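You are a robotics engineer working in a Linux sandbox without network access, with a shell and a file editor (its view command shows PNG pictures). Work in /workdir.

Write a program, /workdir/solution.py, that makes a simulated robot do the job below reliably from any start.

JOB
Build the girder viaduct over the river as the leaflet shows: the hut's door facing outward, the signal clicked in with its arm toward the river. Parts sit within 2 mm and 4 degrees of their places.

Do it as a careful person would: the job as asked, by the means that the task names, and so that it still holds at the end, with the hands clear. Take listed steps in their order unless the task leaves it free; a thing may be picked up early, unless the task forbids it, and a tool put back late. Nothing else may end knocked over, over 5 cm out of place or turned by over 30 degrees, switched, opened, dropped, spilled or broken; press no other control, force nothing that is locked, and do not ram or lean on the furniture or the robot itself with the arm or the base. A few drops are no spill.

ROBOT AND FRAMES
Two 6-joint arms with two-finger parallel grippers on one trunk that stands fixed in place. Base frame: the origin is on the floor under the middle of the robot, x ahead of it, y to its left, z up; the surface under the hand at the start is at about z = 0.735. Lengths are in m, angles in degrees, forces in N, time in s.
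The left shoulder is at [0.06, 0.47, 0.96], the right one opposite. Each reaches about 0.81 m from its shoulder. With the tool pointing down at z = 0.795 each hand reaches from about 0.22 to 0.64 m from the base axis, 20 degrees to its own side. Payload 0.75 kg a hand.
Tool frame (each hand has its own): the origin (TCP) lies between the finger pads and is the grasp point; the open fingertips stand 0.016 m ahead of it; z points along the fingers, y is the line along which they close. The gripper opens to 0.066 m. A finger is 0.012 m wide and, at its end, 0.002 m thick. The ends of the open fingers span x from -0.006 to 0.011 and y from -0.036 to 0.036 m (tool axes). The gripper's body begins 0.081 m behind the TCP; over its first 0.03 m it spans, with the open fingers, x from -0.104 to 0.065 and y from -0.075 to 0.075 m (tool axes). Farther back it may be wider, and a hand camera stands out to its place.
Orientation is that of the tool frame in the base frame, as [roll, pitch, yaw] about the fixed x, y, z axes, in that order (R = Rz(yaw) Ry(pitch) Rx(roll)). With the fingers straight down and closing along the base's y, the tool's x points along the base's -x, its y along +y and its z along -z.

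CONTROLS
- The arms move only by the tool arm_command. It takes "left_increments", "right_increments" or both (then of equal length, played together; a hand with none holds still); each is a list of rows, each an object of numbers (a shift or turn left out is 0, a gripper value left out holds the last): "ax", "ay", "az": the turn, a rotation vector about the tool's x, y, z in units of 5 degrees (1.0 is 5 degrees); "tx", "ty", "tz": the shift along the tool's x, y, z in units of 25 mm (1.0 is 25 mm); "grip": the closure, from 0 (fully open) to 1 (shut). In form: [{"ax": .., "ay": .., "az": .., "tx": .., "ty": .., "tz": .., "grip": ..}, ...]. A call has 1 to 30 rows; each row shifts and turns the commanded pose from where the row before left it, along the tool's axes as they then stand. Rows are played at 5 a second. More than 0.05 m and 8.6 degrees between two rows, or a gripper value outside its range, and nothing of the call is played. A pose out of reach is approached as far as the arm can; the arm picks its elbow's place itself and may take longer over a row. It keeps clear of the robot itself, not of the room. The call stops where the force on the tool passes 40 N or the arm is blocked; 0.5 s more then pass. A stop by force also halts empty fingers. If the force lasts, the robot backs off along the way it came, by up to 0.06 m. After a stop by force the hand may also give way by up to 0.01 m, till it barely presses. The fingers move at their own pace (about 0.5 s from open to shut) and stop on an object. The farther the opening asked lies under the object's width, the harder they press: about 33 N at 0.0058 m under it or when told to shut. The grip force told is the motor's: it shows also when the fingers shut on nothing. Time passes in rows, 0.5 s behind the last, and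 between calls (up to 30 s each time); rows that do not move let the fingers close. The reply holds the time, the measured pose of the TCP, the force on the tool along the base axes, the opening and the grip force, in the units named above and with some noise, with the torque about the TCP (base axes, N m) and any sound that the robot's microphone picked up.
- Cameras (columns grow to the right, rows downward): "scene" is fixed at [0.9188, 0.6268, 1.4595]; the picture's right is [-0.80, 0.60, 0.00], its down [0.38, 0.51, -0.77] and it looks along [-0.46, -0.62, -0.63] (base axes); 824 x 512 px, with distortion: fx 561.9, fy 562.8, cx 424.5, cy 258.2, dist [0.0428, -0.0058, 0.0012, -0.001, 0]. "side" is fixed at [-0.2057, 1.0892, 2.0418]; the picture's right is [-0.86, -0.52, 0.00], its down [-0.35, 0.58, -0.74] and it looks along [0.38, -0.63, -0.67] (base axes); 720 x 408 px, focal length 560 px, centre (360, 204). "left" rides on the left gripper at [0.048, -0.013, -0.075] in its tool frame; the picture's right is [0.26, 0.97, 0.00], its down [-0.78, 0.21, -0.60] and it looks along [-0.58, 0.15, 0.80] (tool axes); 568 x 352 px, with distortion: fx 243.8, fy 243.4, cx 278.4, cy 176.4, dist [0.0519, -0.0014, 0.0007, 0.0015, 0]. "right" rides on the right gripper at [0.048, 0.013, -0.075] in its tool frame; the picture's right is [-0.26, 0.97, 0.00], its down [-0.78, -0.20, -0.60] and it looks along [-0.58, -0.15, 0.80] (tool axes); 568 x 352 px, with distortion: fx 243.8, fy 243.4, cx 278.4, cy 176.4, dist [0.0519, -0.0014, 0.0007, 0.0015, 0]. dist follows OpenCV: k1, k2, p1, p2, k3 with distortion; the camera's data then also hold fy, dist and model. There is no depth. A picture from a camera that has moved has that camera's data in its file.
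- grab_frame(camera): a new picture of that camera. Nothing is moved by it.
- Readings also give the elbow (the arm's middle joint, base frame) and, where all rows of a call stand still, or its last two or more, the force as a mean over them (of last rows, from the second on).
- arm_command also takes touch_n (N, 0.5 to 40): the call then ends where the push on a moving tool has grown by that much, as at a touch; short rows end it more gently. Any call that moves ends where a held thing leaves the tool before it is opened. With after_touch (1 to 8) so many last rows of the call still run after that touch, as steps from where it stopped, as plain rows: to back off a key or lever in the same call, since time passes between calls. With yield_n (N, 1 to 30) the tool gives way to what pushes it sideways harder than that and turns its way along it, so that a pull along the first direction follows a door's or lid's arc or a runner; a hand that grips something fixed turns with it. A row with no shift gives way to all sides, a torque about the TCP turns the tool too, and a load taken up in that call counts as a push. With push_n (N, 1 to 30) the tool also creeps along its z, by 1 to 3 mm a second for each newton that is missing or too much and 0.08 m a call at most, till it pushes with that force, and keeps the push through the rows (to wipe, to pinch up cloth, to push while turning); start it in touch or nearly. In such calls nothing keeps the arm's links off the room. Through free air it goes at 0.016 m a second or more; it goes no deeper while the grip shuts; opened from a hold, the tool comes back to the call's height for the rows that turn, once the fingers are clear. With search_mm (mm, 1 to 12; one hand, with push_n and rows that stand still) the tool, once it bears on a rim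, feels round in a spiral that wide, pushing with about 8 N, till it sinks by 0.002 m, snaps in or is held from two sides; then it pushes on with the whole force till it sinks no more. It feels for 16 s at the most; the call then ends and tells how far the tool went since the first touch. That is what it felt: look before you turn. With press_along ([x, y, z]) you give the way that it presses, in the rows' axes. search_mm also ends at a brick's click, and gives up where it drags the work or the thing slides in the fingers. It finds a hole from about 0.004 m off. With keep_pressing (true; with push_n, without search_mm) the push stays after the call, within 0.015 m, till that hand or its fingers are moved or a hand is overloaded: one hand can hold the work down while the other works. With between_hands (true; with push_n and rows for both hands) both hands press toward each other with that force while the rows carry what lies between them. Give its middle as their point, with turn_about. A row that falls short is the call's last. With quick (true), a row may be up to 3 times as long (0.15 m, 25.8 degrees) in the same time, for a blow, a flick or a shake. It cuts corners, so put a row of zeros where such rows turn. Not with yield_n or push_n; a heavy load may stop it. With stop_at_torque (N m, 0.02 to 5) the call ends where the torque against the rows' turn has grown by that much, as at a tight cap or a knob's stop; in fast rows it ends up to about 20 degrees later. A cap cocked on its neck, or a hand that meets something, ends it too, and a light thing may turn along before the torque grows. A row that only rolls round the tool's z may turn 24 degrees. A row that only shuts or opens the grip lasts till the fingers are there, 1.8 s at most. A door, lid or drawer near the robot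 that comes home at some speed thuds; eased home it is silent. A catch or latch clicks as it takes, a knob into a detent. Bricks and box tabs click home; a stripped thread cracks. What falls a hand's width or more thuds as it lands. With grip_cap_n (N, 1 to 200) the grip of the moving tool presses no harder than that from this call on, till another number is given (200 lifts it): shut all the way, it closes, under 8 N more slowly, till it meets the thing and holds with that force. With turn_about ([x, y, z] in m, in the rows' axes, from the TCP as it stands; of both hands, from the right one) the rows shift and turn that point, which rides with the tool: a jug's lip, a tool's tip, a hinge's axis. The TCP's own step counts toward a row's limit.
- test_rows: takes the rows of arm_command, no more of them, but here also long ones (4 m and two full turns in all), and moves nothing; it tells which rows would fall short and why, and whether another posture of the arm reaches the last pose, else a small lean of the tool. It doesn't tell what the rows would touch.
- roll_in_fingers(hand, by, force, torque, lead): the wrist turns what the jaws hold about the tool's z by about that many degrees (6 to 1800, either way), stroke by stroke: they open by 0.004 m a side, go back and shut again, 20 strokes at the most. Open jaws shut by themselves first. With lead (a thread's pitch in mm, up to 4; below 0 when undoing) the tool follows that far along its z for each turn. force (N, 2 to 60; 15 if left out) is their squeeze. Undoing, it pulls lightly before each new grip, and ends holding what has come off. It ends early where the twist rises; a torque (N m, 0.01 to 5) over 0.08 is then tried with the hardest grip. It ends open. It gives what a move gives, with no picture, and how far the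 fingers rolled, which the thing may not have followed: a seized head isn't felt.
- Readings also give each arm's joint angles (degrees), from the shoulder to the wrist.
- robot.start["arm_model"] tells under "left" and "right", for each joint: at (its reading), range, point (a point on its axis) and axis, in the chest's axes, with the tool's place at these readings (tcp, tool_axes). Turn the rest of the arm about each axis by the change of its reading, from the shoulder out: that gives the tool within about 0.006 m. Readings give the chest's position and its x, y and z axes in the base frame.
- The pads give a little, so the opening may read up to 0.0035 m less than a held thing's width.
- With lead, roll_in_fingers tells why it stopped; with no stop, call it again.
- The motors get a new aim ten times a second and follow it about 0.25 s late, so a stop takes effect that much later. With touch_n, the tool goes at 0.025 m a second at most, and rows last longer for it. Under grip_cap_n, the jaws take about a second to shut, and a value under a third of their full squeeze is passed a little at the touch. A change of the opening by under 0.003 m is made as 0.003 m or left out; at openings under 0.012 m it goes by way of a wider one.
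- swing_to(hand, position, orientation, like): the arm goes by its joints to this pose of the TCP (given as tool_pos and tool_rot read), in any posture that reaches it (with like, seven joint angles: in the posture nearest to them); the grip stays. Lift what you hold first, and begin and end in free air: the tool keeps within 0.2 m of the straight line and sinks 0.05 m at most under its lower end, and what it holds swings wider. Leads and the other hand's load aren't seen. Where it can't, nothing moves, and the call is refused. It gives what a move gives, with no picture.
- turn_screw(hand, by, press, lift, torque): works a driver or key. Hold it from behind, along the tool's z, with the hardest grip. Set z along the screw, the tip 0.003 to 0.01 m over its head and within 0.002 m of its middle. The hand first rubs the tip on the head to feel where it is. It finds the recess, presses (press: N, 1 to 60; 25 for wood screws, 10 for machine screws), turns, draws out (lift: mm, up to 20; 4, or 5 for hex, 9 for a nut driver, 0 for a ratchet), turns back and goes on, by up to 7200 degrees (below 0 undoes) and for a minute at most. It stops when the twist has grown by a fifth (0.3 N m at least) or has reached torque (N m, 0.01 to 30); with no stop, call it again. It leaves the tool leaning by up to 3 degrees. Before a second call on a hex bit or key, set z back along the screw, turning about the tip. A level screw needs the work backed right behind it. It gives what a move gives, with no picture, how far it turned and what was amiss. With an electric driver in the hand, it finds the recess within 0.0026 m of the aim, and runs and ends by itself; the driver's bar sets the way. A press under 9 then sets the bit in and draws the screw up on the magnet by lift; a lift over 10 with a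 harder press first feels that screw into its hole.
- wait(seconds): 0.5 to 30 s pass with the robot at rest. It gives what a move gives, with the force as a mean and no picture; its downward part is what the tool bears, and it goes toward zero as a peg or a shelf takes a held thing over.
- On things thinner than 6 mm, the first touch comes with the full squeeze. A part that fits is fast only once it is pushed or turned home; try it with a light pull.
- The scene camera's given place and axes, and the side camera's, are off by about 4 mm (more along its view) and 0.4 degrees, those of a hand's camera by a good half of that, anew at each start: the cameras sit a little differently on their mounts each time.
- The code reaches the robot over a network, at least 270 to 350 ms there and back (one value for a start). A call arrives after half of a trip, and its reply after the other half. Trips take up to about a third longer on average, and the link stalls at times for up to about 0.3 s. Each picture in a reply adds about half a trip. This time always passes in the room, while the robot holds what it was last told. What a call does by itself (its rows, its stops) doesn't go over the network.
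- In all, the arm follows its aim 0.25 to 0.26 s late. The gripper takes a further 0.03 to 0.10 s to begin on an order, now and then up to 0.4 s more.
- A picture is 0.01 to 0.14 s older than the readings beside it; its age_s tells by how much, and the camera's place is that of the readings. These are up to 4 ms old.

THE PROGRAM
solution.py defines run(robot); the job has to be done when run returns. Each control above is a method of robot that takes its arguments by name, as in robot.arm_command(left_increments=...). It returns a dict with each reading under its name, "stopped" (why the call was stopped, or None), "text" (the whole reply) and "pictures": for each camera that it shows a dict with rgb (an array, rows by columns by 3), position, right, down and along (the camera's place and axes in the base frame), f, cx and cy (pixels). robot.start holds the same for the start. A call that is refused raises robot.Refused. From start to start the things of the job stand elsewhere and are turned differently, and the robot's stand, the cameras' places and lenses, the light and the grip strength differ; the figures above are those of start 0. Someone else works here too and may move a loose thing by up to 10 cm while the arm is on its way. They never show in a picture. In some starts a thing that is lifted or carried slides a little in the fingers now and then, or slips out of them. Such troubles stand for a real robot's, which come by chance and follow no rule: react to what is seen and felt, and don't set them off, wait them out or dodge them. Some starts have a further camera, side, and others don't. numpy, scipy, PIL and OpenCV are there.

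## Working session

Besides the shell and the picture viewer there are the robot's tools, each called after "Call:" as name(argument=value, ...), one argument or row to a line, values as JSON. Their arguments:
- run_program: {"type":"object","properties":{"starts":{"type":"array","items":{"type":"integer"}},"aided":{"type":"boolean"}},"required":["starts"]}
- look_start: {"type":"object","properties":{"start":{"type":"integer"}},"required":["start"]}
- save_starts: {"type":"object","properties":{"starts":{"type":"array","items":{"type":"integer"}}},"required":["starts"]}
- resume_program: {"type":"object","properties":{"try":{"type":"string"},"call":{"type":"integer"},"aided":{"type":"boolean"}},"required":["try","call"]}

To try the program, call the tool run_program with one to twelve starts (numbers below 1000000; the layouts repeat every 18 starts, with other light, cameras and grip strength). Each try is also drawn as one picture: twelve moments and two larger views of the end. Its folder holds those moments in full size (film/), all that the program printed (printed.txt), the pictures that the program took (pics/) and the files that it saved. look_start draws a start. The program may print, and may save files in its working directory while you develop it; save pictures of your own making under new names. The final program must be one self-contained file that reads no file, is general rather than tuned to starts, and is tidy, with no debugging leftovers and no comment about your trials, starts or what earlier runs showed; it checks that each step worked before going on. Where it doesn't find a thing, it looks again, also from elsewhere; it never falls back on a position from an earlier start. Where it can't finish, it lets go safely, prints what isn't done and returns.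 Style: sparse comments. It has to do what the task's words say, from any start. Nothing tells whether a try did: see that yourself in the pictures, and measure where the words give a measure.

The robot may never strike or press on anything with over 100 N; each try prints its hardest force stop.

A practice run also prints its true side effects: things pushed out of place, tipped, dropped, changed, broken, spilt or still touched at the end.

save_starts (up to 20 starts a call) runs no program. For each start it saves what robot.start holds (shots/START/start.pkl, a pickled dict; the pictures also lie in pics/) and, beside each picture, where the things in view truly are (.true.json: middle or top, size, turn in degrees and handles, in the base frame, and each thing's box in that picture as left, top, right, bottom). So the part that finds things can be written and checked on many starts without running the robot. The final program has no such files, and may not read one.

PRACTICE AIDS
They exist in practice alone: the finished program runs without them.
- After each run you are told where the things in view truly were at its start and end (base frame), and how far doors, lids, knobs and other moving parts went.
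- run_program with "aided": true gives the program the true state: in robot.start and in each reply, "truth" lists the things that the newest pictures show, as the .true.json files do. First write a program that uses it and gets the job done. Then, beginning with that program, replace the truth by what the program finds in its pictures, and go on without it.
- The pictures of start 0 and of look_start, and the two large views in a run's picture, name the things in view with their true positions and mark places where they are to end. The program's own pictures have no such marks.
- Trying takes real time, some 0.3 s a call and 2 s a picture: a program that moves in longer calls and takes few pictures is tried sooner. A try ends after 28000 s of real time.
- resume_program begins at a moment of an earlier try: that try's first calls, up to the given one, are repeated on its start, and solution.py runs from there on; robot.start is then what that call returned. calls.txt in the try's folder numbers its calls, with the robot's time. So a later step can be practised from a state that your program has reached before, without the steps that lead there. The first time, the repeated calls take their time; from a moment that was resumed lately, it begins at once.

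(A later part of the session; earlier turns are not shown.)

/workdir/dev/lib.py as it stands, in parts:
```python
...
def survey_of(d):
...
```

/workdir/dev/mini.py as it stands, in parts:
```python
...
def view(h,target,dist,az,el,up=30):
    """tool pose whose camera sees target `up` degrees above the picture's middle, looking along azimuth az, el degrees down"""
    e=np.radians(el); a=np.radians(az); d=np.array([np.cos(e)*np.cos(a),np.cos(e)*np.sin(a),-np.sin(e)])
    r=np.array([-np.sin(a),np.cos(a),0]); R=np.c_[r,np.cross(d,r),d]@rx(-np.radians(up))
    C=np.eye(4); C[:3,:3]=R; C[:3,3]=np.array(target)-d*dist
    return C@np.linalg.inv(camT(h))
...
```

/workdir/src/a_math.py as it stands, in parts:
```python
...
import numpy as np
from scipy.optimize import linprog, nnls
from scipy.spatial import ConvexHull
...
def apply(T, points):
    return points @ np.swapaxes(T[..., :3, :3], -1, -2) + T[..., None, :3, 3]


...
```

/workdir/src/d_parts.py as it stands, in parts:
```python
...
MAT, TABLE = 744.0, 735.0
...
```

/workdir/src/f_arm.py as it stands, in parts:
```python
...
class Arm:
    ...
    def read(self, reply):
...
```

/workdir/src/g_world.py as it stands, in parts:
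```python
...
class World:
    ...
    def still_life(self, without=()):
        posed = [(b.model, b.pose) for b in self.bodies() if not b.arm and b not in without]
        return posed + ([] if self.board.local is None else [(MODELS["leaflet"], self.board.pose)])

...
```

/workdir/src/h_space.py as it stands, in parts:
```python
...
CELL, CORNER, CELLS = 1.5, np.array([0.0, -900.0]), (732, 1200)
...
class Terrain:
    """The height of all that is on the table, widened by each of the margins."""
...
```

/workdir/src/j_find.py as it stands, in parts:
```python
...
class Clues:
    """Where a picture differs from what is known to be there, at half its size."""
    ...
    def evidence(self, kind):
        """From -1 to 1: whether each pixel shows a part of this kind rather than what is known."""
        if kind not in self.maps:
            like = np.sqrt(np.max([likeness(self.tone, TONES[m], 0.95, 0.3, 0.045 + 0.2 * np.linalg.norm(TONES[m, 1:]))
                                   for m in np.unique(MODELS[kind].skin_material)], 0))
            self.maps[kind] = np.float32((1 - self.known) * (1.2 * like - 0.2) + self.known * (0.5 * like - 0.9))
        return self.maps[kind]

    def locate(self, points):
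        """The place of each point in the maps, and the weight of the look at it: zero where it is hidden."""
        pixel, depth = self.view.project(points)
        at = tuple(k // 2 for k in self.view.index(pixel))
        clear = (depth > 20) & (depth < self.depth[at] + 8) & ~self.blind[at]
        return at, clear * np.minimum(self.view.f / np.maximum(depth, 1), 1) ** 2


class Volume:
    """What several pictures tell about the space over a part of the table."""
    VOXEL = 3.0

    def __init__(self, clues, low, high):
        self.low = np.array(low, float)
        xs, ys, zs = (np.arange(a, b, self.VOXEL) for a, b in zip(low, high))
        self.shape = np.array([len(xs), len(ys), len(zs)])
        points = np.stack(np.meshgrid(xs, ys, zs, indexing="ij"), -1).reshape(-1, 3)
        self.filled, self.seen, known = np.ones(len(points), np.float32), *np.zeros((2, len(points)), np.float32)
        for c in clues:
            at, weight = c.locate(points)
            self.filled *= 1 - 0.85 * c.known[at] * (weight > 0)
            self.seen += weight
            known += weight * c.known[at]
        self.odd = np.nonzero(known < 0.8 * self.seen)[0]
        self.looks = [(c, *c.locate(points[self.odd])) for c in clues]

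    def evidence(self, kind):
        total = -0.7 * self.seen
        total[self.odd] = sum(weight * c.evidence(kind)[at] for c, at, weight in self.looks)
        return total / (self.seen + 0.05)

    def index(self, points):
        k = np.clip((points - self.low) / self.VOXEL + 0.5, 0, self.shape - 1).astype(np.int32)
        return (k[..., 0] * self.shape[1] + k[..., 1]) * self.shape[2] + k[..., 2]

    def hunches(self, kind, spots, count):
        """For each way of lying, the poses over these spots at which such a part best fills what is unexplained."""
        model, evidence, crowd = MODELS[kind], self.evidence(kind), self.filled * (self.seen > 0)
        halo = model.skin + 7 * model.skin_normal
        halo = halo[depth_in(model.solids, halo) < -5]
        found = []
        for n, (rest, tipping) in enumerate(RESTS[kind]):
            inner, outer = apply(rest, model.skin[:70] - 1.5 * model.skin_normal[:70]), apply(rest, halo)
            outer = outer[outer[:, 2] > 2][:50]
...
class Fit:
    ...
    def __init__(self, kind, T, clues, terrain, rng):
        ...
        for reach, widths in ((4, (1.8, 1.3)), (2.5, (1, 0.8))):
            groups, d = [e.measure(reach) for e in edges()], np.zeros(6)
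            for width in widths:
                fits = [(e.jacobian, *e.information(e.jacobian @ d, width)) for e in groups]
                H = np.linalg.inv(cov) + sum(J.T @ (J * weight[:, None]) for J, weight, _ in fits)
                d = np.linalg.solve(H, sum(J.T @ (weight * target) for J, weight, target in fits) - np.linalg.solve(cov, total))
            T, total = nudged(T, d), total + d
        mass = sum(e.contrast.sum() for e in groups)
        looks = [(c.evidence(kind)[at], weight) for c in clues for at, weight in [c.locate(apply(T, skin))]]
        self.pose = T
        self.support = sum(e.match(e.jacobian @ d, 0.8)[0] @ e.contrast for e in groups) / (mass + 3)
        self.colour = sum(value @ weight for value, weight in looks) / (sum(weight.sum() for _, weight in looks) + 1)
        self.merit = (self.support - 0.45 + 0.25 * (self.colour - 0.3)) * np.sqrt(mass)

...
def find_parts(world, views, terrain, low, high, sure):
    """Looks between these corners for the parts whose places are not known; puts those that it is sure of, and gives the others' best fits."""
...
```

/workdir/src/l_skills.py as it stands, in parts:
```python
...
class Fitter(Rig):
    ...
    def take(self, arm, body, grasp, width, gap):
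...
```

```bash
cd /workdir && cat src/l_skills.py src/m_main.py exp/e7.py exp/e8.py exp/e1.py dev/hooks.py dev/build.py dev/lib.py dev/dry.py
```

```text
# ---------------------------------------------------------------- handling a part

def size_of(d, radius=40):
    return np.linalg.norm(np.r_[d[:3], radius * d[3:]])


class Fitter(Rig):
    """Takes, passes and sets parts."""

    def glide(self, arm, goal, step=7, **options):
        start = arm.pose()
        d = offset(start, goal)
        count = int(size_of(d, 150) / step) + 2
        return self.follow(arm, arm.solve(np.array([nudged(start, d * t) for t in eased(count)])), **options)

    def run_in(self, arm, goal, back, **options):
        """Comes to the goal from this far back, so that every joint arrives from a known side."""
        q = arm.solve(goal)
        away = arm.solve(shifted(goal, back)) - q
        away += 0.15 * DEG * np.sign(away)
        lead = int(np.abs(q + away - arm.joints).max() / DEG) + 2
        there = arm.joints + (q + away - arm.joints) * np.linspace(0, 1, lead + 1)[1:, None]
        return self.follow(arm, np.r_[there, [q + away], q + away * np.array([0.7, 0.35, 0.1, 0])[:, None]], **options)

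    def home_in(self, arm, goal, back, tolerance, tries=3):
        for _ in range(tries):
            self.run_in(arm, goal, back)
            miss = offset(arm.pose(), goal)
            LOG("   miss", deg(miss))  #dev
            if size_of(miss) < tolerance:
                break

    def set_grip(self, arm, width, rows=1):
        self.command(arm, np.array([arm.aim] * rows), grip=width)

    def relax(self, arm):
        """Aims where the arm is, so that it neither pushes nor springs."""
        arm.drag = np.zeros(6)
        self.command(arm, np.array([arm.joints + SAG] * 2))

    def take(self, arm, body, grasp, width, gap):
        self.travel(arm, arm.solve(backed(body.pose @ grasp, RUN_UP)), grip=min(width + 2 * gap, OPEN))
        self.world.loosen(body, spread((1, 1, 0.1), (0.2, 0.2, 1)))
        self.watch(arm, body)
        self.glide(arm, backed(body.pose @ grasp, 14))
        self.watch(arm, body)
        goal = body.pose @ grasp
        self.glide(arm, backed(goal, 4), 4)
        LOG("   miss", deg(offset(arm.pose(), backed(goal, 4))))  #dev
        self.home_in(arm, goal, -4 * goal[:3, 2], 1.2)
        self.watch(arm, body)
        self.set_grip(arm, 0)
        LOG("shut", arm.width, width, self.reply[arm.hand + "_grip_force"], deg(offset(arm.pose(), goal)))  #dev

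    def hold(self, arm, body, grasp):
        """Notes that the fingers have centred and squared the part."""
        world = self.world
        world.attach(body, arm)
        before = body.local  #dev
        self.squeeze(body, grasp)
        LOG("   squared", deg(offset(before, body.local)))  #dev

    def squeeze(self, body, grasp):
        world = self.world
        pinch = apply(grasp, PINCH[None])[0]
        normal = np.round(grasp[:3, 1])
        r = body.local[:3, :3] @ pinch
        C = carry(-r)
        world.P[body.slot, body.slot] += C @ spread((0.7, 2, 0.7), (3, 1.5, 3)) @ C.T
        A = np.zeros((3, len(world.P)))
        A[:, body.slot] = carry(r)[[1, 3, 5]]
        turn = np.cross(body.local[:3, :3] @ normal, (0, 1, 0))
        world.assume(A, np.array([-(body.local[1, 3] + r[1]), turn[0], turn[2]]), (0.4, 2 * DEG, 1 * DEG))

    def watch(self, arm, body):
        before = inv(arm.pose()) @ body.pose  #dev
        view = self.look(arm.hand)
        LOG("look", arm.hand, "firm", view.share, body.kind, body.support, "doubt", self.world.doubt(body), "moved", deg(offset(before, inv(arm.pose()) @ body.pose)))  #dev
        SHOW(self.world, view)  #dev
        return view

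    def pick(self, plan):
        arm, k, _ = plan.legs[0]
        body = plan.body
        self.park(self.other(arm))
        self.take(arm, body, plan.poses[k], plan.widths[k], plan.gaps[arm][k])
        self.hold(arm, body, plan.poses[k])
        self.watch(arm, body)
        self.glide(arm, shifted(arm.pose(), 16 * UP), 4)
        self.world.loosen(body, spread(0.5, 1.5))
        self.watch(arm, body)

    def let_go(self, arm, body, gap):
        self.set_grip(arm, min(arm.width + 2 * gap + 2, OPEN))
        self.glide(arm, backed(arm.pose(), RUN_UP), 5)

    def hand_over(self, plan, leg):
        taker, k, air = leg
        body, giver = plan.body, self.other(taker)
        self.travel(giver, giver.solve(air @ inv(body.local)))
        self.take(taker, body, plan.poses[k], plan.widths[k], GAPS[0])
        self.world.detach(body)
        self.hold(taker, body, plan.poses[k])
        self.watch(taker, body)
        self.let_go(giver, body, GAPS[0])
        self.world.loosen(body, spread(0.5, 1.5))
        self.watch(taker, body)
        self.park(giver)

    def tool_for(self, body, pose):
        return pose @ inv(body.local)


def survey(rig, points, count):
    """Pictures from above that show these points from several sides."""
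    terrain = rig.terrain()
    terrain.layers = np.maximum(terrain.layers, MAT + 125)
    options = []
    for arm in rig.arms.values():
        spots = points[rig.world.rng.permutation(len(points))[:24]]
        q = np.concatenate([rig.viewpoints(arm, spot, 275 / np.sin(dip * DEG), [dip], terrain) for spot in spots for dip in (55, 75)])
        q = q[rig.world.rng.permutation(len(q))[:700]]
        sharp, lines = rig.sightlines(arm, q, points)
        options += [(arm, *option) for option in zip(q, np.minimum(sharp / 0.75, 1) ** 2, lines)]
    sharp, lines = (np.array([option[k] for option in options], np.float32) for k in (2, 3))
    need, chosen = np.ones_like(sharp), []
    for _ in range(count):
        k = np.argmax((sharp * need).sum(1))
        chosen.append(options[k][:2])
        alike = np.exp(((lines * lines[k]).sum(2) - 1) / 0.15)
        need *= 1 - sharp[k] * (0.55 + 0.42 * alike)
    views = []
    for arm in rig.arms.values():
        todo = [q for owner, q in chosen if owner is arm]
        if todo:
            rig.park(rig.other(arm))
        while todo:
            k = np.argmin([np.abs(q - arm.joints).sum() for q in todo])
            rig.travel(arm, todo.pop(k), terrain, grip=14)
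            views.append(rig.look(arm.hand))
            LOG(arm.hand, arm.joints / DEG, views[-1].share)  #dev
    return views


def get_bearings(rig, robot):
    world = rig.world
    views = {camera: View(picture) for camera, picture in robot.start["pictures"].items()}
    for hand in HANDS:
        world.track(views[hand], hand, world.jaws[hand])
    lock_on_river(world, views)
    for camera, view in views.items():
        world.observe(view, camera)
    points = apply(world.river.pose, grid(np.arange(-490, 491, 28), np.arange(-230, 181, 28), 0).reshape(-1, 3))
    local = apply(inv(world.river.pose), points)
    points = points[(local[:, 1] < 116) | (np.abs(local[:, 0]) > 210)]
    views = survey(rig, points, 14)
    for arm in rig.arms.values():
        rig.park(arm)
    views.append(rig.look("scene"))
    for view in views:
        rig.restate(view)
    corners = apply(world.river.pose, np.array([[-510, -240, 0], [510, 200, 0]]))
    for sure in (0.7, 0.62):
        if any(b.local is None for b in world.parts):
            find_parts(world, views, rig.terrain(), corners.min(0)[:2], corners.max(0)[:2], sure)
    LOG("missing", [b.kind for b in world.parts if b.local is None])  #dev


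def run(robot):
    rig = Fitter(robot)
    get_bearings(rig, robot)
    DUMP("found", rig)  #dev
SPARE = np.array([0.3, 1.0, 0.5, 0.4, 0.4, 0.5]) * DEG
def slipped(w, body, mm, deg_):
    C = carry(body.local[:3, 3] - PINCH)
    w.P[body.slot, body.slot] += C @ spread(mm, (deg_ / 4, deg_, deg_ / 4)) @ C.T
def line_up(self, arm, goal, back):
    sides = 2.2 * np.cross(unit(back), unit(np.cross(unit(back), goal[:3, 1] + goal[:3, 0]))) @ expm(unit(back) * np.arange(12)[:, None] * 30 * DEG)
    starts = arm.solve(np.array([shifted(goal, back + s) for s in sides]))
    runs = arm.solve(goal) - starts
    k = np.argmax((np.abs(runs) / (0.15, 0.4, 0.6, 1, 0.6, 1))[:, [0, 1, 2, 4]].min(1))
    start, side = starts[k], np.sign(runs[k])
    top = start - side * SPARE
    lift = arm.solve(shifted(arm.pose(), back * max(0, (arm.pose(start)[:3, 3] - arm.pose()[:3, 3]) @ back / (back @ back))))
    path = np.array([(arm.joints + lift) / 2, lift, (lift + top) / 2, top, top] + [top + (start - top) * t for t in (.25, .5, .75, 1)])
    drag, aims = arm.drag, []
    if arm.free: arm.aim = arm.arrival + SAG + STICTION * drag
    for step, q in zip(np.diff(np.r_[[arm.joints], path], axis=0), path):
        drag = np.clip(drag + np.clip(step / (0.03 * DEG), -1, 1), -1, 1)
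        aims.append(q + SAG + STICTION * drag)
    a, b = forward(np.array(aims[-2:]))
    aims.insert(-1, inverse(nudged(b, np.r_[0, 0, 0, 0.27 * DEG * unit(offset(a, b)[3:])])))
    arm.drag = drag
    self.command(arm, np.array(aims))
    arm.free = True
    return sides[k]
def inch(self, arm, goal, foot):
    move = (goal @ foot - arm.pose(arm.arrival) @ foot)[:3, 3]
    A = forward(arm.aim)
    step = inverse(shifted(A, move)) - arm.aim
    if step[0] * arm.drag[0] < 0:
        centre = A[:3, 3] - REACH * A[:3, 2]
        move = move - step[0] * np.cross(UP, centre)
    n = 1 + int(np.linalg.norm(move) / 3.5)
    self.command(arm, np.array([inverse(shifted(A, move * t)) for t in np.linspace(0, 1, n + 1)[1:]]))
    return step * arm.drag / DEG
def run(robot):
    rig = LOAD("011_start3/hover", robot); w = rig.world
    for a in rig.arms.values(): a.arrival = a.joints; a.free = True
    body = next(b for b in w.parts if b.arm); arm = body.arm
    place = LEAFLET[0][1]
    if (w.river.pose @ place)[:3, 0] @ body.pose[:3, 0] < 0: place = place @ TWINS[body.kind][1]
    at = lambda h: rig.tool_for(body, shifted(w.river.pose @ place, h * UP))
    off = lambda: deg(offset(w.river.pose @ place, body.pose))
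    for trial in range(16):
        side = line_up(rig, arm, at(6), 13 * UP)
        slipped(w, body, .4, 2); b0 = body.local; rig.look(arm.hand); moved = deg(offset(b0, body.local))
        LOG("top", off(), "inhand", moved, side)
        for _ in range(3):
            if np.abs(off()[3:] / (.8, .8, .3)).max() > 1:
                side = line_up(rig, arm, at(6), 13 * UP); LOG("top", off())
        for h, keep in ((14.5, .35), (11.5, .08), (8.5, 0), (2.5, 0)):
            left = inch(rig, arm, shifted(at(h), keep * side), body.local)
            LOG("  ", h, off(), left)
        LOG("IN" if off()[2] < 4.4 else "OUT"); arm.free = False
SPARE = np.array([0.3, 1.0, 0.5, 0.4, 0.4, 0.5]) * DEG
def slipped(w, body, mm, deg_):
    C = carry(body.local[:3, 3] - PINCH)
    w.P[body.slot, body.slot] += C @ spread(mm, (deg_ / 4, deg_, deg_ / 4)) @ C.T
def line_up(self, arm, goal, back):
    start = arm.solve(shifted(goal, back))
    side = np.where(arm.solve(goal) - start > -1e-4, 1, -1)
    top = start - side * SPARE
    lift = arm.solve(shifted(arm.pose(), back * max(0, (arm.pose(start)[:3, 3] - arm.pose()[:3, 3]) @ back / (back @ back))))
    path = np.array([(arm.joints + lift) / 2, lift, (lift + top) / 2, top, top] + [top + (start - top) * t for t in (.25, .5, .75, 1)])
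    drag, aims = arm.drag, []
    if arm.free: arm.aim = arm.arrival + SAG + STICTION * drag
    for step, q in zip(np.diff(np.r_[[arm.joints], path], axis=0), path):
        drag = np.clip(drag + np.clip(step / (0.03 * DEG), -1, 1), -1, 1)
        aims.append(q + SAG + STICTION * drag)
    a, b = forward(np.array(aims[-2:]))
    aims.insert(-1, inverse(nudged(b, np.r_[0, 0, 0, 0.27 * DEG * unit(offset(a, b)[3:])])))
    arm.drag = drag
    self.command(arm, np.array(aims))
    arm.free = True
def inch(self, arm, move, hops=True):
    A = forward(arm.aim)
    step = (inverse(shifted(A, move)) - arm.aim) * arm.drag
    back = hops * (step < np.array([-.015, -.06, -.1, -99, -99, -99]) * DEG)
    def at(dq):
        return inverse(shifted(A, chain(arm.aim + dq * arm.drag)[2][:3, 3] - chain(arm.aim)[2][:3, 3]))
    step = np.where(back, step, np.maximum(step, 0))
    turn = np.where(back, step - 2 * STICTION - SPARE, 0)
    n = 1 + int(np.linalg.norm(move) / 3.5) + 2 * back.any()
    rows = [at(turn / 2), at(turn), at(turn)] * back.any().item() + [at(turn + (step - turn) * t) for t in np.linspace(0, 1, n + 1)[1:]]
    self.command(arm, np.array(rows))
    return back[:3] * 1
def run(robot):
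    rig = LOAD("011_start3/hover", robot); w = rig.world
    for a in rig.arms.values(): a.arrival = a.joints; a.free = True
    body = next(b for b in w.parts if b.arm); arm = body.arm
    place = LEAFLET[0][1]
    if (w.river.pose @ place)[:3, 0] @ body.pose[:3, 0] < 0: place = place @ TWINS[body.kind][1]
    at = lambda h: rig.tool_for(body, shifted(w.river.pose @ place, h * UP))
    off = lambda: deg(offset(w.river.pose @ place, body.pose))
    miss = lambda h: (w.river.pose @ place - arm.pose(arm.arrival) @ body.local)[:3, 3] + h * UP
    for trial in range(16):
        line_up(rig, arm, at(6), 13 * UP)
        slipped(w, body, .4, 2); b0 = body.local; rig.look(arm.hand); moved = deg(offset(b0, body.local))
        out = [off().round(1)]
        for _ in range(3):
            if np.abs(off()[3:] / (.8, .8, .3)).max() > 1:
                line_up(rig, arm, at(6), 13 * UP); out = [_, off().round(1)]
        for h in (13, 10, 8.5, 8.5, 8.5, 8.5):
            out += [inch(rig, arm, miss(h)), off()[:3].round(1)]
            if h < 11 and np.linalg.norm(off()[:2]) < .35 and off()[2] < 10.5: break
        inch(rig, arm, miss(2.5), False)
        LOG("IN " if off()[2] < 4.4 else "OUT", *out, "|", off().round(1)); arm.free = False
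def desc(p):
    return ' > '.join('%s w%.0f c%s' % (a.hand, p.widths[k], np.round(apply(p.poses[k], PINCH[None])[0]).tolist()) for a, k, _ in p.legs) + ' %.1f' % p.cost
def run(robot):
    rig = Fitter(robot); w = rig.world
    get_bearings(rig, robot)
    DUMP("found", rig)
    kind, place = LEAFLET[0]
    body = next(b for b in w.parts if b.kind == kind)
    plan = Plan(rig, body, w.river.pose @ place, rig.terrain([body])); LOG(desc(plan))
    rig.pick(plan); TRUE(w, body)
    for leg in plan.legs[1:]:
        rig.hand_over(plan, leg); TRUE(w, body)
    arm = body.arm
    place = inv(w.river.pose) @ plan.goal
    at = lambda h: rig.tool_for(body, shifted(w.river.pose @ place, h * UP))
    rig.travel(arm, arm.solve(at(24)))
    rig.watch(arm, body); TRUE(w, body)
    rig.home_in(arm, at(10), 5 * UP, .4)
    rig.watch(arm, body); TRUE(w, body)
    rig.home_in(arm, at(8), 5 * UP, .3, 5)
    rig.watch(arm, body); TRUE(w, body)
    DUMP("hover", rig)
    LOG("off", deg(offset(w.river.pose @ place, body.pose)), arm.force)
    for h in (5, 2, -2):
        rig.follow(arm, arm.joints + (arm.solve(at(h)) - arm.solve(shifted(at(0), offset(at(0), arm.pose())[2] * UP))) * np.array([.3, .6, 1])[:, None], free=False)
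        LOG("off", h, deg(offset(w.river.pose @ place, body.pose)), arm.force)
    w.loosen(body, spread(.3, 1)); rig.watch(arm, body); TRUE(w, body)
    LOG("off", deg(offset(w.river.pose @ place, body.pose)), arm.force)

import pickle, time, traceback, io, copy
np.set_printoptions(suppress=True, precision=2, linewidth=200)
FITS = []
TAPE, RECS, T0 = [], [], [time.time(), 0.0]
def deg(d): return np.r_[d[:3], d[3:] / DEG]
def LOG(*a):
    with open("log.txt", "a") as f:
        print("%4d %5.0f %4.0f" % (len(TAPE), T0[1], time.time() - T0[0]), *[round(float(x), 2) if isinstance(x, (float, np.floating)) else x for x in a], file=f)
def REC(*a): RECS.append(copy.deepcopy(a))
class Pk(pickle.Pickler):
    def persistent_id(self, o):
        if isinstance(o, Model):
            for k, m in list(MODELS.items()) + [(("F", s), m) for s, m in FINGERS.items()] + [(("P", s), m) for s, m in PALMS.items()] + [(("U", 0), UPPER_ARM), (("L", 0), FOREARM)]:
                if m is o: return ("model", k)
        if isinstance(o, type) and globals().get(o.__name__) is o and o.__module__ == Model.__module__: return ("class", o.__name__)
        if isinstance(o, Proxy): return ("none", 0)
    def reducer_override(self, o):
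        if isinstance(o, View):
            d = dict(o.__dict__, distances=None, maps={}); d["rgb"] = o.rgb.astype(np.float16)
            return (object.__new__, (View,), d)
        return NotImplemented
def DUMP(name, o):
    with open(name + ".pkl", "wb") as f: Pk(f).dump(o)
    LOG("dumped", name)
class Proxy:
    def __init__(s, robot): s._r = robot; s.start = robot.start; s.Refused = robot.Refused
    def __getattr__(s, name):
        f = getattr(s._r, name)
        def call(**k):
            r = f(**k); TAPE.append((name, k, r)); T0[1] = r.get("clock", T0[1]); return r
        return call
class Unpk(pickle.Unpickler):
    def persistent_load(self, p):
        if p[0] == "none": return None
        if p[0] == "class": return globals()[p[1]]
        k = p[1]
        return MODELS[k] if isinstance(k, str) else {"F": FINGERS, "P": PALMS, "U": [UPPER_ARM], "L": [FOREARM]}[k[0]][k[1]]
def LOAD(f, robot):
    rig = Unpk(open("/workdir/runs/" + f + ".pkl", "rb")).load(); rig.robot = robot
    return rig
def wrapped(inner):
    def run(robot):
        T0[0] = time.time(); TAPE.clear(); RECS.clear()
        try: inner(Proxy(robot))
        except Exception:
            LOG(traceback.format_exc()); print(traceback.format_exc()[-1500:])
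        finally:
            LOG("end, MB", __import__("resource").getrusage(0).ru_maxrss // 1024); pickle.dump((robot.start, TAPE), open("tape.pkl", "wb")); pickle.dump(RECS, open("recs.pkl", "wb"))
    return run
def SHOW(w, v):
    im = (255 * (cv2.resize(v.rgb, None, fx=2, fy=2, interpolation=cv2.INTER_CUBIC).clip(0, 255) / 255) ** .75).astype(np.uint8)
    for _, e, _ in w.sight(v, v.camera, w.bodies()):
        for q, c in zip(e.pixel, e.measure(2.5).match(np.zeros(len(e)), .8)[0]):
            cv2.circle(im, tuple(((q + .5) * 8 - 2).astype(int)), 4, (255, 0, 255) if c > .4 else (0, 255, 255), -1, cv2.LINE_AA, 2)
    cv2.imwrite("o%04d.jpg" % len(TAPE), im[..., ::-1], [1, 88])
def TRUE(w, body):
    T = [t for t in TAPE[-1][2].get("truth", []) if t["name"].split()[-1] == body.kind.split()[-1]]
    c = apply(body.pose, body.model.middle[None])[0]
    if T:
        t = min(T, key=lambda t: np.linalg.norm(np.array(t["centre"]) * 1000 - c))
        LOG("   true", t["centre"], t["yaw"], t["tilt"], "est", c, np.arctan2(body.pose[1, 0], body.pose[0, 0]) / DEG, np.arccos(min(1, body.pose[2, 2])) / DEG)
import glob,sys,re
final='final' in sys.argv
src=''.join(open(f).read() for f in sorted(glob.glob('/workdir/src/*.py')))
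if final:
    src=''.join(l for l in src.splitlines(True) if not l.rstrip().endswith('#dev'))
else:
    src+=open('/workdir/dev/hooks.py').read()
    for a in sys.argv[1:]: src+='\n'+open(a).read()
    src+='\nrun=wrapped(run)\n'
open('/workdir/solution.py','w').write(src); compile(src,'solution.py','exec'); print(len(src.splitlines()),'lines')
import sys,pickle,os,time,glob,json
D='/workdir/'
for f in sorted(glob.glob(D+'src/*.py')): exec(compile(open(f).read(),f,'exec'))
np.set_printoptions(suppress=True,precision=2,linewidth=190)
sys.path.insert(0,D+'dev')
from mont import mont
def draw(v,E,box=None,s=1):
    x0,y0,x1,y1=box or (0,0,*v.size); im=cv2.resize(v.rgb[y0:y1,x0:x1],None,fx=s,fy=s,interpolation=cv2.INTER_CUBIC); im=(255*(im.clip(0,255)/255)**.75).astype(np.uint8)
    for e in E:
        w=e.match(np.zeros(len(e)),.8)[0] if hasattr(e,'credit') else np.ones(len(e))
        for q,c in zip(e.pixel,w): cv2.circle(im,tuple(((q-(x0,y0)+.5)*s*4-2).astype(int)),3 if s<1.6 else 5,(255,0,255) if c>.4 else (0,255,255),-1,cv2.LINE_AA,2)
    return im
def overlay(w,v,cam,box=None,s=1):
    return draw(v,[e.measure(2.5) for _,e,_ in w.sight(v,cam,w.bodies())],box,s)
def deg(d): return np.r_[d[:3],d[3:]/DEG]
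NAMES={'long track deck':'long deck','short track deck':'short deck','brick hut':'hut','semaphore signal':'signal'}
def truth(s):
    th={}
    for f in glob.glob(D+f'shots/{s%18}/pics/000_*.true.json'):
        for t in json.load(open(f))['things']: th[(t['name'],tuple(t['centre']))]=t
    return [dict(t,kind=NAMES.get(t['name'],t['name']),p=np.array(t['centre'])*1000) for k,t in sorted(th.items())]
RIV={0:(605,-50),1:(505,0),7:(505,0),2:(555,50),17:(555,50),3:(505,50),4:(505,50),5:(505,50),13:(505,50),6:(505,100),8:(455,-50),9:(555,0),10:(555,0),11:(605,150),12:(555,100),14:(555,150),15:(505,-50),16:(505,-50)}
LOG=print
def start_of(s): return pickle.load(open(D+f'shots/{s}/start.pkl','rb'))
def REC(*a): pass
def DUMP(*a): pass
class Unpk(pickle.Unpickler):
    def persistent_load(self,p):
        if p[0]=='none': return None
        if p[0]=='class': return globals()[p[1]]
        k=p[1]
        return MODELS[k] if isinstance(k,str) else {'F':FINGERS,'P':PALMS,'U':[UPPER_ARM],'L':[FOREARM]}[k[0]][k[1]]
def load(f):
    return Unpk(open(f,'rb')).load()
def thaw(views):
    for v in views: v.rgb=v.rgb.astype(np.float32); v.grain=np.median(np.linalg.norm((v.rgb[::4, 2::2] - v.rgb[::4, :-2:2]) @ CHANNELS.T, axis=2))
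    return views
def survey_of(d):
    w,V=load(d+'/survey.pkl'); thaw(V)
    st,tape=pickle.load(open(d+'/tape.pkl','rb')); P=[r['pictures'][k['camera']] for n,k,r in tape if n=='grab_frame']
    for v,p in zip(V,P):
        old=v.pose
        if v.camera in HANDS:
            a=w.arms[v.camera]; q=inverse(shifted(given_pose(p)@inv(a.mount),-a.shoulder)); v.pose=a.pose(q)@a.camera.local
            v.arms=[(m,v.pose@inv(old)@T) for m,T in v.arms]
    return w,V
FITS=[]
def SHOW(*a): pass
def TRUE(*a): pass
exec(open('/workdir/dev/lib.py').read())
class Rb: pass
def setup(s):
    r=Rb(); r.start=start_of(s); rig=Rig(r); w=rig.world
    R=frame(rot(2,-np.pi/2),(*RIV[s],744)); w.river.local=R; w.board.local=R
    stamp(rig.clutter,Model([(box((440,640),(-160,40),(-9,55)),'finger',False)]),R)
    for t in truth(s):
        b=next((b for b in w.parts if b.kind==t['kind'] and b.local is None),None)
        if not b: continue
        yaw=(t['yaw']+(180 if b.kind=='abutment' else 0))*DEG
        if t['tilt']>30:
            up=(1,0,0); Rr=[T for T,a in RESTS[b.kind] if abs(T[2,0])>.9][0][:3,:3]
            # long axis (part z) horizontal, pointing away from the mat
            Rr=rot(2,yaw if b.kind!='hut' else yaw)@Rr
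            y=Rr[:,1]; Rr=rot(2,yaw+np.pi/2-np.arctan2(y[1],y[0]))@Rr
        else: Rr=rot(2,yaw)
        b.local=frame(Rr,t['p']-Rr@(b.model.middle-(0,0,5 if b.kind=='signal' else 0)))
    return rig
def describe(p):
    out=[]
    for arm,k,air in p.legs:
        G=p.poses[k]; c=apply(G,PINCH[None])[0]
        out.append('%s w%.0f c%s'%(arm.hand[0].upper(),p.widths[k],np.round(c).astype(int).tolist())+('' if p.square[k] else ' roll'))
    if p.legs:
        T=p.goal@G; out.append('tilt %.0f cam%+.0f lee %.0f'%(np.arccos(-T[2,2])/DEG,48*T[2,0],leeway(arm.solve(T))/DEG))
    return ' > '.join(out)
if __name__=='__main__':
  for s in map(int,sys.argv[1:]):
    rig=setup(s); w=rig.world; t0=time.time(); row=[]
    for kind,place in LEAFLET:
        goal=w.river.pose@place; t=time.time()
        C=[b for b in w.parts if b.kind==kind and b.place is None and b.local is not None]
        if not C: print(s,'no',kind); continue
        C.sort(key=lambda b:-(inv(w.river.pose)@b.pose)[0,3]*np.sign(place[0,3]))
        for b in C:
            p=Plan(rig,b,goal,rig.terrain([b]))
            if np.isfinite(p.cost): break
        row.append('%d:%.0f'%(len(p.legs),p.cost))
        if os.environ.get('V') or not np.isfinite(p.cost): print(s,kind,place[:2,3],'from',(inv(w.river.pose)@b.pose)[:3,3].round(),'%.1f'%p.cost,describe(p),'%.1fs'%(time.time()-t),flush=True)
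        b.local,b.place=goal,place
    print(s,' '.join(row),'%.0fs'%(time.time()-t0),flush=True)
```

View /workdir/start0/pics/000_scene.png

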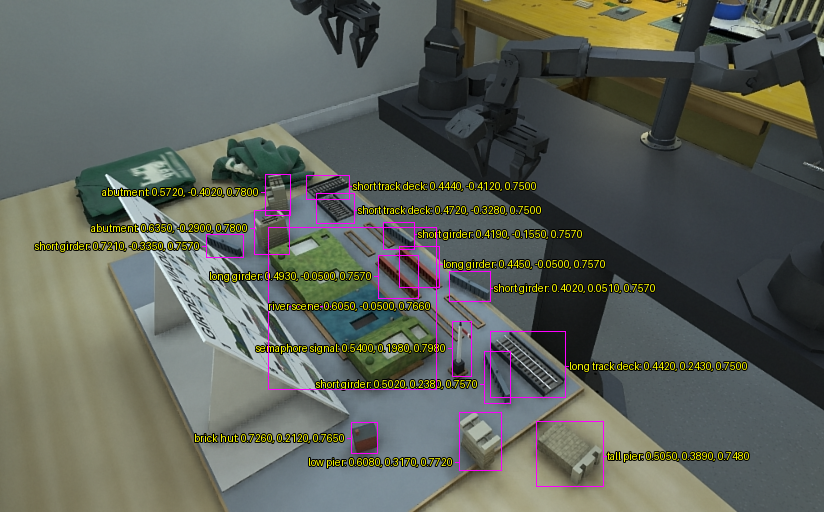

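```bash
cd /workdir && grep -E "^[0-9]+ [0-9]+:" /tmp/dryA.txt /tmp/dryB.txt | cut -d: -f2- ; grep -E "^(3|8) " /tmp/dryA.txt /tmp/dryB.txt | cut -d: -f2- | head -30; ls runs/011_start3 | head -30; cat runs/011_start3/log.txt | tail -40
```

```text
0 2:21 2:12 2:18 1:0 1:12 1:7 1:12 1:7 1:2 0:inf 2:18 2:16 1:1 3:29 2:12 31s
1 1:0 2:12 2:16 1:0 1:1 1:2 1:0 1:1 1:2 1:1 1:1 2:14 1:0 3:28 1:5 13s
2 1:0 1:3 2:17 1:3 1:2 1:2 1:1 1:2 1:2 1:3 1:1 2:13 1:1 1:1 1:5 8s
3 1:0 1:2 2:15 1:0 1:0 1:5 1:1 1:1 1:0 1:1 1:0 4:38 1:0 1:0 1:2 12s
4 1:0 1:1 2:16 1:0 1:0 1:2 1:0 1:1 1:1 1:3 1:0 2:14 1:0 1:0 1:2 9s
5 1:0 1:2 2:16 1:0 1:0 1:1 1:0 1:1 1:0 1:2 1:1 2:16 1:0 1:0 1:2 9s
6 1:0 1:3 2:14 1:0 1:0 1:1 1:1 1:1 1:1 1:2 1:0 2:14 1:1 1:1 1:1 9s
7 1:0 1:5 2:16 3:24 1:1 1:1 1:0 1:1 1:0 1:1 1:2 2:14 1:0 1:1 1:5 14s
8 1:0 1:12 2:13 1:0 1:0 1:1 1:3 1:1 1:0 1:1 1:2 1:2 1:0 1:0 1:6 7s
9 1:1 2:12 2:16 1:8 1:7 1:6 1:2 1:1 1:0 1:2 1:3 2:14 1:1 1:0 2:12 23s
10 1:0 2:12 2:16 1:0 1:5 1:5 1:1 1:1 1:1 1:3 1:3 2:14 1:0 1:1 2:12 12s
11 1:0 1:1 2:21 3:29 1:3 1:2 1:0 1:1 2:26 1:6 1:1 1:6 4:44 3:30 1:3 20s
12 1:0 1:1 2:16 1:1 1:0 1:1 1:0 1:1 1:8 1:4 1:4 2:15 1:4 1:1 1:2 9s
13 1:0 1:2 2:16 1:0 1:0 1:1 1:0 1:1 1:0 1:1 1:0 2:13 1:0 1:1 1:2 10s
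14 1:0 1:1 2:16 1:3 1:0 1:11 1:0 1:1 1:5 1:2 1:0 2:18 1:5 1:0 1:1 9s
15 1:8 2:12 2:14 1:0 1:1 1:12 1:1 1:2 1:0 1:5 1:3 1:2 1:0 1:2 2:12 11s
16 1:1 2:14 2:13 1:0 1:0 1:1 1:2 1:1 1:0 1:1 1:12 1:4 1:0 1:0 2:12 10s
17 1:0 1:8 2:18 1:0 1:2 1:6 1:0 1:1 1:2 1:2 1:1 2:13 1:1 3:29 1:5 12s
3 tall pier [-62.   0.] from [-228. -176.    0.] 0.2 L w28 c[0, 0, 65] > tilt 10 cam-8 lee 21 0.2s
3 low pier [62.  0.] from [-228.   65.    0.] 1.9 L w28 c[0, 0, 49] > tilt 40 cam-31 lee 10 0.1s
3 abutment [-158.    0.] from [308. 124.   0.] 15.0 R w26 c[-6, 13, 56] roll > L w26 c[-6, -13, 56] > tilt 50 cam+37 lee 17 2.4s
3 abutment [158.   0.] from [349.  28.   0.] 0.2 R w26 c[-6, 0, 56] > tilt 0 cam+0 lee 17 0.2s
3 long girder [ 0. 14.] from [  -0. -160.    0.] 0.3 L w8 c[0, 0, 11] > tilt 20 cam+16 lee 14 0.3s
3 long girder [  0. -14.] from [-124.   91.    0.] 5.0 L w8 c[24, 0, 11] > tilt 20 cam+16 lee 23 0.2s
3 short girder [-106.8   14. ] from [-265. -142.    0.] 0.7 L w8 c[0, 0, 11] > tilt 0 cam-0 lee 19 0.2s
3 short girder [-106.8  -14. ] from [-137. -197.    0.] 0.7 L w8 c[0, 0, 11] > tilt 0 cam-0 lee 25 0.3s
3 short girder [106.8  14. ] from [ 140. -160.    0.] 0.2 R w8 c[0, 0, 11] > tilt 20 cam+16 lee 15 0.3s
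3 short girder [106.8 -14. ] from [ 140. -112.    0.] 1.5 R w8 c[0, 0, 11] > tilt 10 cam+8 lee 16 0.3s
3 long deck [0. 0.] from [-416.  -67.   -4.] 0.0 L w44 c[0, 0, 6] > tilt 20 cam+16 lee 18 0.3s
3 short deck [-106.8    0. ] from [ 261. -115.    0.] 37.9 R w44 c[-22, 0, 6] > L w44 c[11, 0, 6] > R w44 c[-11, 0, 6] > L w44 c[11, 0, 5] > tilt 50 cam+37 lee 31 6.2s
3 short deck [106.8   0. ] from [ 371. -144.    0.] 0.0 R w44 c[0, 0, 5] > tilt 20 cam+16 lee 19 0.2s
3 hut [-158.  -47.] from [ -59. -201.   -0.] 0.1 L w30 c[0, 0, 21] > tilt 20 cam+16 lee 19 0.1s
3 signal [158. -47.] from [-240.  -65.    0.] 2.4 L w4 c[0, 0, 82] > tilt 40 cam+31 lee 7 0.2s
3 1:0 1:2 2:15 1:0 1:0 1:5 1:1 1:1 1:0 1:1 1:0 4:38 1:0 1:0 1:2 12s
8 tall pier [-62.   0.] from [-346.   20.    0.] 0.3 L w28 c[0, 0, 65] > tilt 20 cam+16 lee 17 0.2s
8 low pier [62.  0.] from [-344.  121.    0.] 11.9 L w52 c[0, 0, 50] roll > tilt 31 cam+24 lee 2 0.1s
8 abutment [-158.    0.] from [250. 130.   0.] 12.9 R w38 c[0, 15, 30] > L w26 c[-6, -13, 56] > tilt 60 cam-42 lee 34 2.7s
8 abutment [158.   0.] from [357. -89.   0.] 0.2 R w26 c[-6, 0, 56] > tilt 0 cam+0 lee 24 0.3s
8 long girder [ 0. 14.] from [  -0. -160.    0.] 0.0 R w8 c[0, 0, 11] > tilt 10 cam+8 lee 19 0.5s
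8 long girder [  0. -14.] from [  -0. -112.    0.] 0.7 R w8 c[0, 0, 11] > tilt 0 cam-0 lee 17 0.5s
8 short girder [-106.8   14. ] from [-248. -107.    0.] 2.6 L w8 c[0, 0, 11] > tilt 40 cam-31 lee 28 0.3s
8 short girder [-106.8  -14. ] from [-140. -160.    0.] 0.7 L w8 c[0, 0, 11] > tilt 0 cam+0 lee 19 0.4s
8 short girder [106.8  14. ] from [ 140. -160.    0.] 0.0 R w8 c[0, 0, 11] > tilt 0 cam-0 lee 29 0.4s
8 short girder [106.8 -14. ] from [ 140. -112.    0.] 1.4 R w8 c[0, 0, 11] > tilt 10 cam+8 lee 28 0.3s
8 long deck [0. 0.] from [-344. -189.    0.] 2.2 L w44 c[0, 0, 5] > tilt 30 cam+24 lee 15 0.3s
8 short deck [-106.8    0. ] from [ 247. -133.    0.] 1.6 R w44 c[0, 0, 6] > tilt 30 cam-24 lee 12 0.3s
8 short deck [106.8   0. ] from [362.  85.   0.] 0.0 R w44 c[0, 0, 6] > tilt 0 cam-0 lee 33 0.3s
8 hut [-158.  -47.] from [-358.  -70.   -0.] 0.1 L w30 c[0, 0, 21] > tilt 20 cam-16 lee 28 0.1s
calls.txt
film
film.png
found.pkl
hover.pkl
log.txt
o0047.jpg
o0049.jpg
o0052.jpg
o0054.jpg
o0056.jpg
o0059.jpg
o0063.jpg
o0069.jpg
o0073.jpg
pics
printed.txt
recs.pkl
solution.py
tape.pkl
  30   114   81 right [ 19.18  59.97  30.47  53.87 109.43  44.08] 0.72
  33   123   86 right [-16.11  49.67  43.73  42.09  95.17 130.5 ] 0.71
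  35   129   89 right [ 14.13  13.18 108.85  64.38  33.48 121.74] 0.76
  40   154  103 right [ 86.79  10.85 117.91 -66.85  59.38 -94.8 ] 0.71
  44   169  141 missing []
  44   169  141 dumped found
  44   169  142 left w28 c[0.0, 0.0, 65.0] 0.2
  47   209  162 look left firm 0.77 tall pier 0.73 doubt 0.41 moved [-1.47 -1.07  0.96  0.37 -1.    0.04]
  49   212  164 look left firm 0.75 tall pier 0.68 doubt 0.32 moved [-0.51 -0.5  -0.1   0.22 -0.03  0.12]
  50   214  165    miss [ 2.09 -0.31  1.05  0.07 -0.16  0.16]
  51   216  166    miss [-0.56  0.03  0.45 -0.13 -0.26 -0.01]
  52   216  167 look left firm 0.75 tall pier 0.68 doubt 0.29 moved [-0.65 -0.53 -0.19  0.25  0.02  0.08]
  53   218  168 shut 27.3 28.0 32.3 [-0.3   0.26  0.73 -0.03 -0.34 -0.07]
  53   218  168    squared [-0.    0.25  0.   -0.01 -0.   -0.08]
  54   218  169 look left firm 0.77 tall pier 0.7 doubt 0.33 moved [-0.06 -0.87 -0.35  0.8   0.52  0.03]
  56   221  172 look left firm 0.77 tall pier 0.7 doubt 0.32 moved [ 0.06 -0.09  0.01  0.09  0.07  0.03]
  56   221  172    true [0.328, 0.279, 0.796] 91.0 1 est [327.41 282.25 795.6 ] 91.3 0.51
  59   235  182 look left firm 0.81 tall pier 0.69 doubt 0.18 moved [ 0.07 -0.06 -0.18 -0.01  0.03 -0.05]
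  59   235  182    true [0.504, 0.112, 0.805] -90.0 1 est [503.44 116.16 804.77] -89.89 0.82
  60   238  184    miss [-2.2   1.22 -0.49  0.35  0.25 -0.26]
  61   240  186    miss [ 0.61 -0.45  1.92 -0.25 -0.14  0.12]
  62   243  187    miss [-0.71 -0.57 -0.88  0.15  0.35 -0.21]
  63   243  188 look left firm 0.8 tall pier 0.68 doubt 0.15 moved [ 0.   -0.03 -0.03 -0.    0.02 -0.02]
  63   243  188    true [0.506, 0.112, 0.795] -90.0 0 est [505.88 116.18 794.62] -89.64 0.31
  64   246  190    miss [ 1.17  0.91 -1.01 -0.14 -0.17  0.11]
  65   248  191    miss [-0.85 -0.5   0.7   0.15  0.03 -0.04]
  66   250  192    miss [-0.14 -0.3  -0.2  -0.04 -0.07  0.02]
  67   253  194    miss [ 1.85  0.21  2.3  -0.14 -0.06  0.2 ]
  68   255  196    miss [-1.85 -0.81 -3.    0.26  0.02 -0.11]
  69   255  197 look left firm 0.8 tall pier 0.68 doubt 0.14 moved [ 0.02 -0.02 -0.02  0.    0.01 -0.02]
  69   255  197    true [0.507, 0.113, 0.795] -90.0 0 est [506.52 116.41 794.7 ] -89.77 0.22
  69   255  197 dumped hover
  69   255  197 off [ 1.62  0.56 10.72 -0.22  0.02  0.16] [ 1.1 -1.4  2.6]
  70   258  198 off 5 [ 3.08  2.46  5.97 -0.06  0.    0.48] [-1.8  1.6  1.8]
  71   259  200 off 2 [ 4.7   2.14  5.86 -0.16 -0.3   0.57] [ 1.6 -1.6  4.9]
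  72   260  201 off -2 [ 5.34  1.95  5.76 -0.16 -0.4   0.57] [-11.6   7.6   9.5]
  73   260  203 look left firm 0.8 tall pier 0.69 doubt 0.22 moved [ 0.19  0.15 -0.1  -0.13  0.15  0.01]
  73   260  203    true [0.51, 0.114, 0.79] -89.0 0 est [509.69 117.8  789.59] -89.29 0.21
  73   260  203 off [ 4.94  2.03  5.61 -0.07 -0.19  0.64] [-11.6   7.6   9.5]
  73   260  203 end, MB 862
```

```bash
cd /workdir && python - <<'EOF'
import re
def sub(f,a,b,n=1):
    s=open(f).read(); assert a in s,(f,a); open(f,'w').write(s.replace(a,b,n))
sub('src/a_math.py','from scipy.optimize import linprog, nnls','from scipy.optimize import linprog')
f='src/j_find.py'
sub(f,'''        at = tuple(k // 2 for k in self.view.index(pixel))
        clear = (depth > 20) & (depth < self.depth[at] + 8) & ~self.blind[at]
        return at, clear * np.minimum(self.view.f / np.maximum(depth, 1), 1) ** 2
''','''        rows, cols = self.view.index(pixel)
        at = np.int32(rows // 2 * self.depth.shape[1] + cols // 2)
        clear = (depth > 20) & (depth < self.depth.take(at) + 8) & ~self.blind.take(at)
        return at, clear * np.minimum(self.view.f / np.maximum(depth, 1), 1) ** 2
''')
s=open(f).read()
a=s.index('class Volume:'); b=s.index('    def hunches(')
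s=s[:a]+'''class Volume:
    """What several pictures tell about the space over a part of the table."""

    def __init__(self, clues, low, high, voxel=3.0):
        self.low, self.voxel = np.array(low, float), voxel
        self.axes = [np.arange(a, b, voxel) for a, b in zip(low, high)]
        self.shape = np.array([len(axis) for axis in self.axes])
        self.filled, self.seen = np.zeros((2, self.shape.prod()), np.float32)
        self.looks = []
        for k in np.array_split(np.arange(len(self.seen), dtype=np.int32), 1 + len(self.seen) // 40000):
            points = np.stack([axis[i] for axis, i in zip(self.axes, np.unravel_index(k, self.shape))], -1)
            at, weight = map(np.array, zip(*(c.locate(points) for c in clues)))
            known = np.array([c.known.take(a) for c, a in zip(clues, at)])
            self.filled[k], self.seen[k] = (1 - 0.85 * known * (weight > 0)).prod(0), weight.sum(0)
            odd = (weight * known).sum(0) < 0.8 * self.seen[k]
            self.looks += [(c, k[use], a[use], np.float16(w[use])) for c, a, w in zip(clues, at, weight) for use in [odd & (w > 0)]]

    def evidence(self, kind):
        total = -0.7 * self.seen
        for c, k, at, weight in self.looks:
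            total[k] += weight * (c.evidence(kind).take(at) + 0.7)
        return total / (self.seen + 0.05)

    def index(self, points):
        k = np.clip((points - self.low) / self.voxel + 0.5, 0, self.shape - 1).astype(np.int32)
        return (k[..., 0] * self.shape[1] + k[..., 1]) * self.shape[2] + k[..., 2]

'''+s[b:]
s=s.replace("self.maps[kind] = np.float32(","self.maps[kind] = np.float16(").replace("looks = [(c.evidence(kind)[at], weight)","looks = [(c.evidence(kind).take(at), weight)")
s=s.replace("total[k] += weight * (c.evidence(kind).take(at) + 0.7)","total[k] += weight * (np.float32(c.evidence(kind).take(at)) + 0.7)")
open(f,'w').write(s)
EOF
cat dev/det.py; ls runs/010_start1 runs/009_start0
```

```text
exec(open('/workdir/dev/lib.py').read())
def errs(kind,T,w,s):
    best=None
    for t in truth(s):
        if t['kind']!=kind: continue
        m=MODELS[kind]; c=apply(inv(w.river.pose),apply(T,m.middle[None]))[0]; p=apply(inv(frame(rot(2,-np.pi/2),(*RIV[s%18],744))),t['p'][None])[0]
        d=np.linalg.norm(c-p); tilt=np.arccos(np.clip(T[2,2],-1,1))/DEG
        yaw=(np.arctan2(T[1,0],T[0,0])/DEG-t['yaw']+(180 if kind=='abutment' else 0)+90*(3-len(TWINS[kind])))%(360/len(TWINS[kind]))-90*(3-len(TWINS[kind]))
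        if best is None or d<best[0]: best=(d,tilt-t['tilt'],yaw if t['tilt']<30 else 0,t['tilt'])
    return best
if __name__=='__main__':
  for d in sys.argv[1:]:
    s=int(d.split('start')[-1].strip('/')); w,V=survey_of(d); t=time.time(); FITS.clear()
    c=apply(w.river.pose,np.array([[-510,-240,0],[510,200,0]]))
    for sure in (.7,.62):
        if all(b.local is not None for b in w.parts): break
        ter=Terrain(np.full(CELLS,TABLE,np.float32),w.still_life())
        find_parts(w,V,ter,c.min(0)[:2],c.max(0)[:2],sure); fits,chosen=FITS
        print(d,sure,round(time.time()-t,1),len(fits),'missing',[b.kind for b in w.parts if b.local is None])
        for b,f in chosen.items():
            e=errs(f.kind,f.pose,w,s)
            riv=sorted([g for g in fits if g is not f and g.overlaps(f) and (g.kind!=f.kind or min(np.linalg.norm(offset(f.pose@S,g.pose)*(1,1,1,40,40,40)) for S in TWINS[f.kind])>6)],key=lambda g:-g.merit)
            bad=e is None or e[0]>3.3 or abs(e[1])>3 or abs(e[2])>3
            if bad or riv and riv[0].merit>.9*f.merit or b.local is None or sure<.7 or os.environ.get('V'):
                print('  ','BAD' if bad else '   ','put' if b.local is not None else '   ',f.kind,'merit %.1f sup %.2f col %.2f'%(f.merit,f.support,f.colour),np.round(e or 0,1),'| rival',*([riv[0].kind,'%.1f %.2f'%(riv[0].merit,riv[0].support)] if riv else []))
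runs/009_start0:
calls.txt
film
film.png
log.txt
pics
printed.txt
recs.pkl
solution.py
tape.pkl

runs/010_start1:
calls.txt
film
film.png
log.txt
pics
printed.txt
recs.pkl
solution.py
survey.pkl
tape.pkl
```

```bash
cd /workdir && export OMP_NUM_THREADS=1 && cat > /tmp/mem.py <<'EOF'
import resource,sys
rss=lambda: resource.getrusage(0).ru_maxrss//1024
__name__='x'
exec(open('/workdir/dev/det.py').read())
print('loaded',rss())
d='/workdir/runs/010_start1'; w,V=survey_of(d); print('views',rss())
c=apply(w.river.pose,np.array([[-510,-240,0],[510,200,0]]))
ter=Terrain(np.full(CELLS,TABLE,np.float32),w.still_life()); print('terrain',rss())
t=time.time();clues=[Clues(w,v) for v in V]; print('clues',rss(),time.time()-t)
t=time.time();vol=Volume([c for c in clues if c.usable],(*c.min(0)[:2],TABLE+1.5),(*c.max(0)[:2],MAT+100)); print('vol',rss(),time.time()-t,sum(len(l[1]) for l in vol.looks))
del vol,clues
t=time.time();find_parts(w,V,ter,c.min(0)[:2],c.max(0)[:2],.7); print('found',rss(),time.time()-t,[b.kind for b in w.parts if b.local is None])
EOF
python /tmp/mem.py
```

```text
loaded 123
views 160
terrain 204
clues 264 1.6486098766326904
vol 297 1.4696660041809082 5874653
found 408 20.63787341117859 ['low pier', 'abutment', 'signal']
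```

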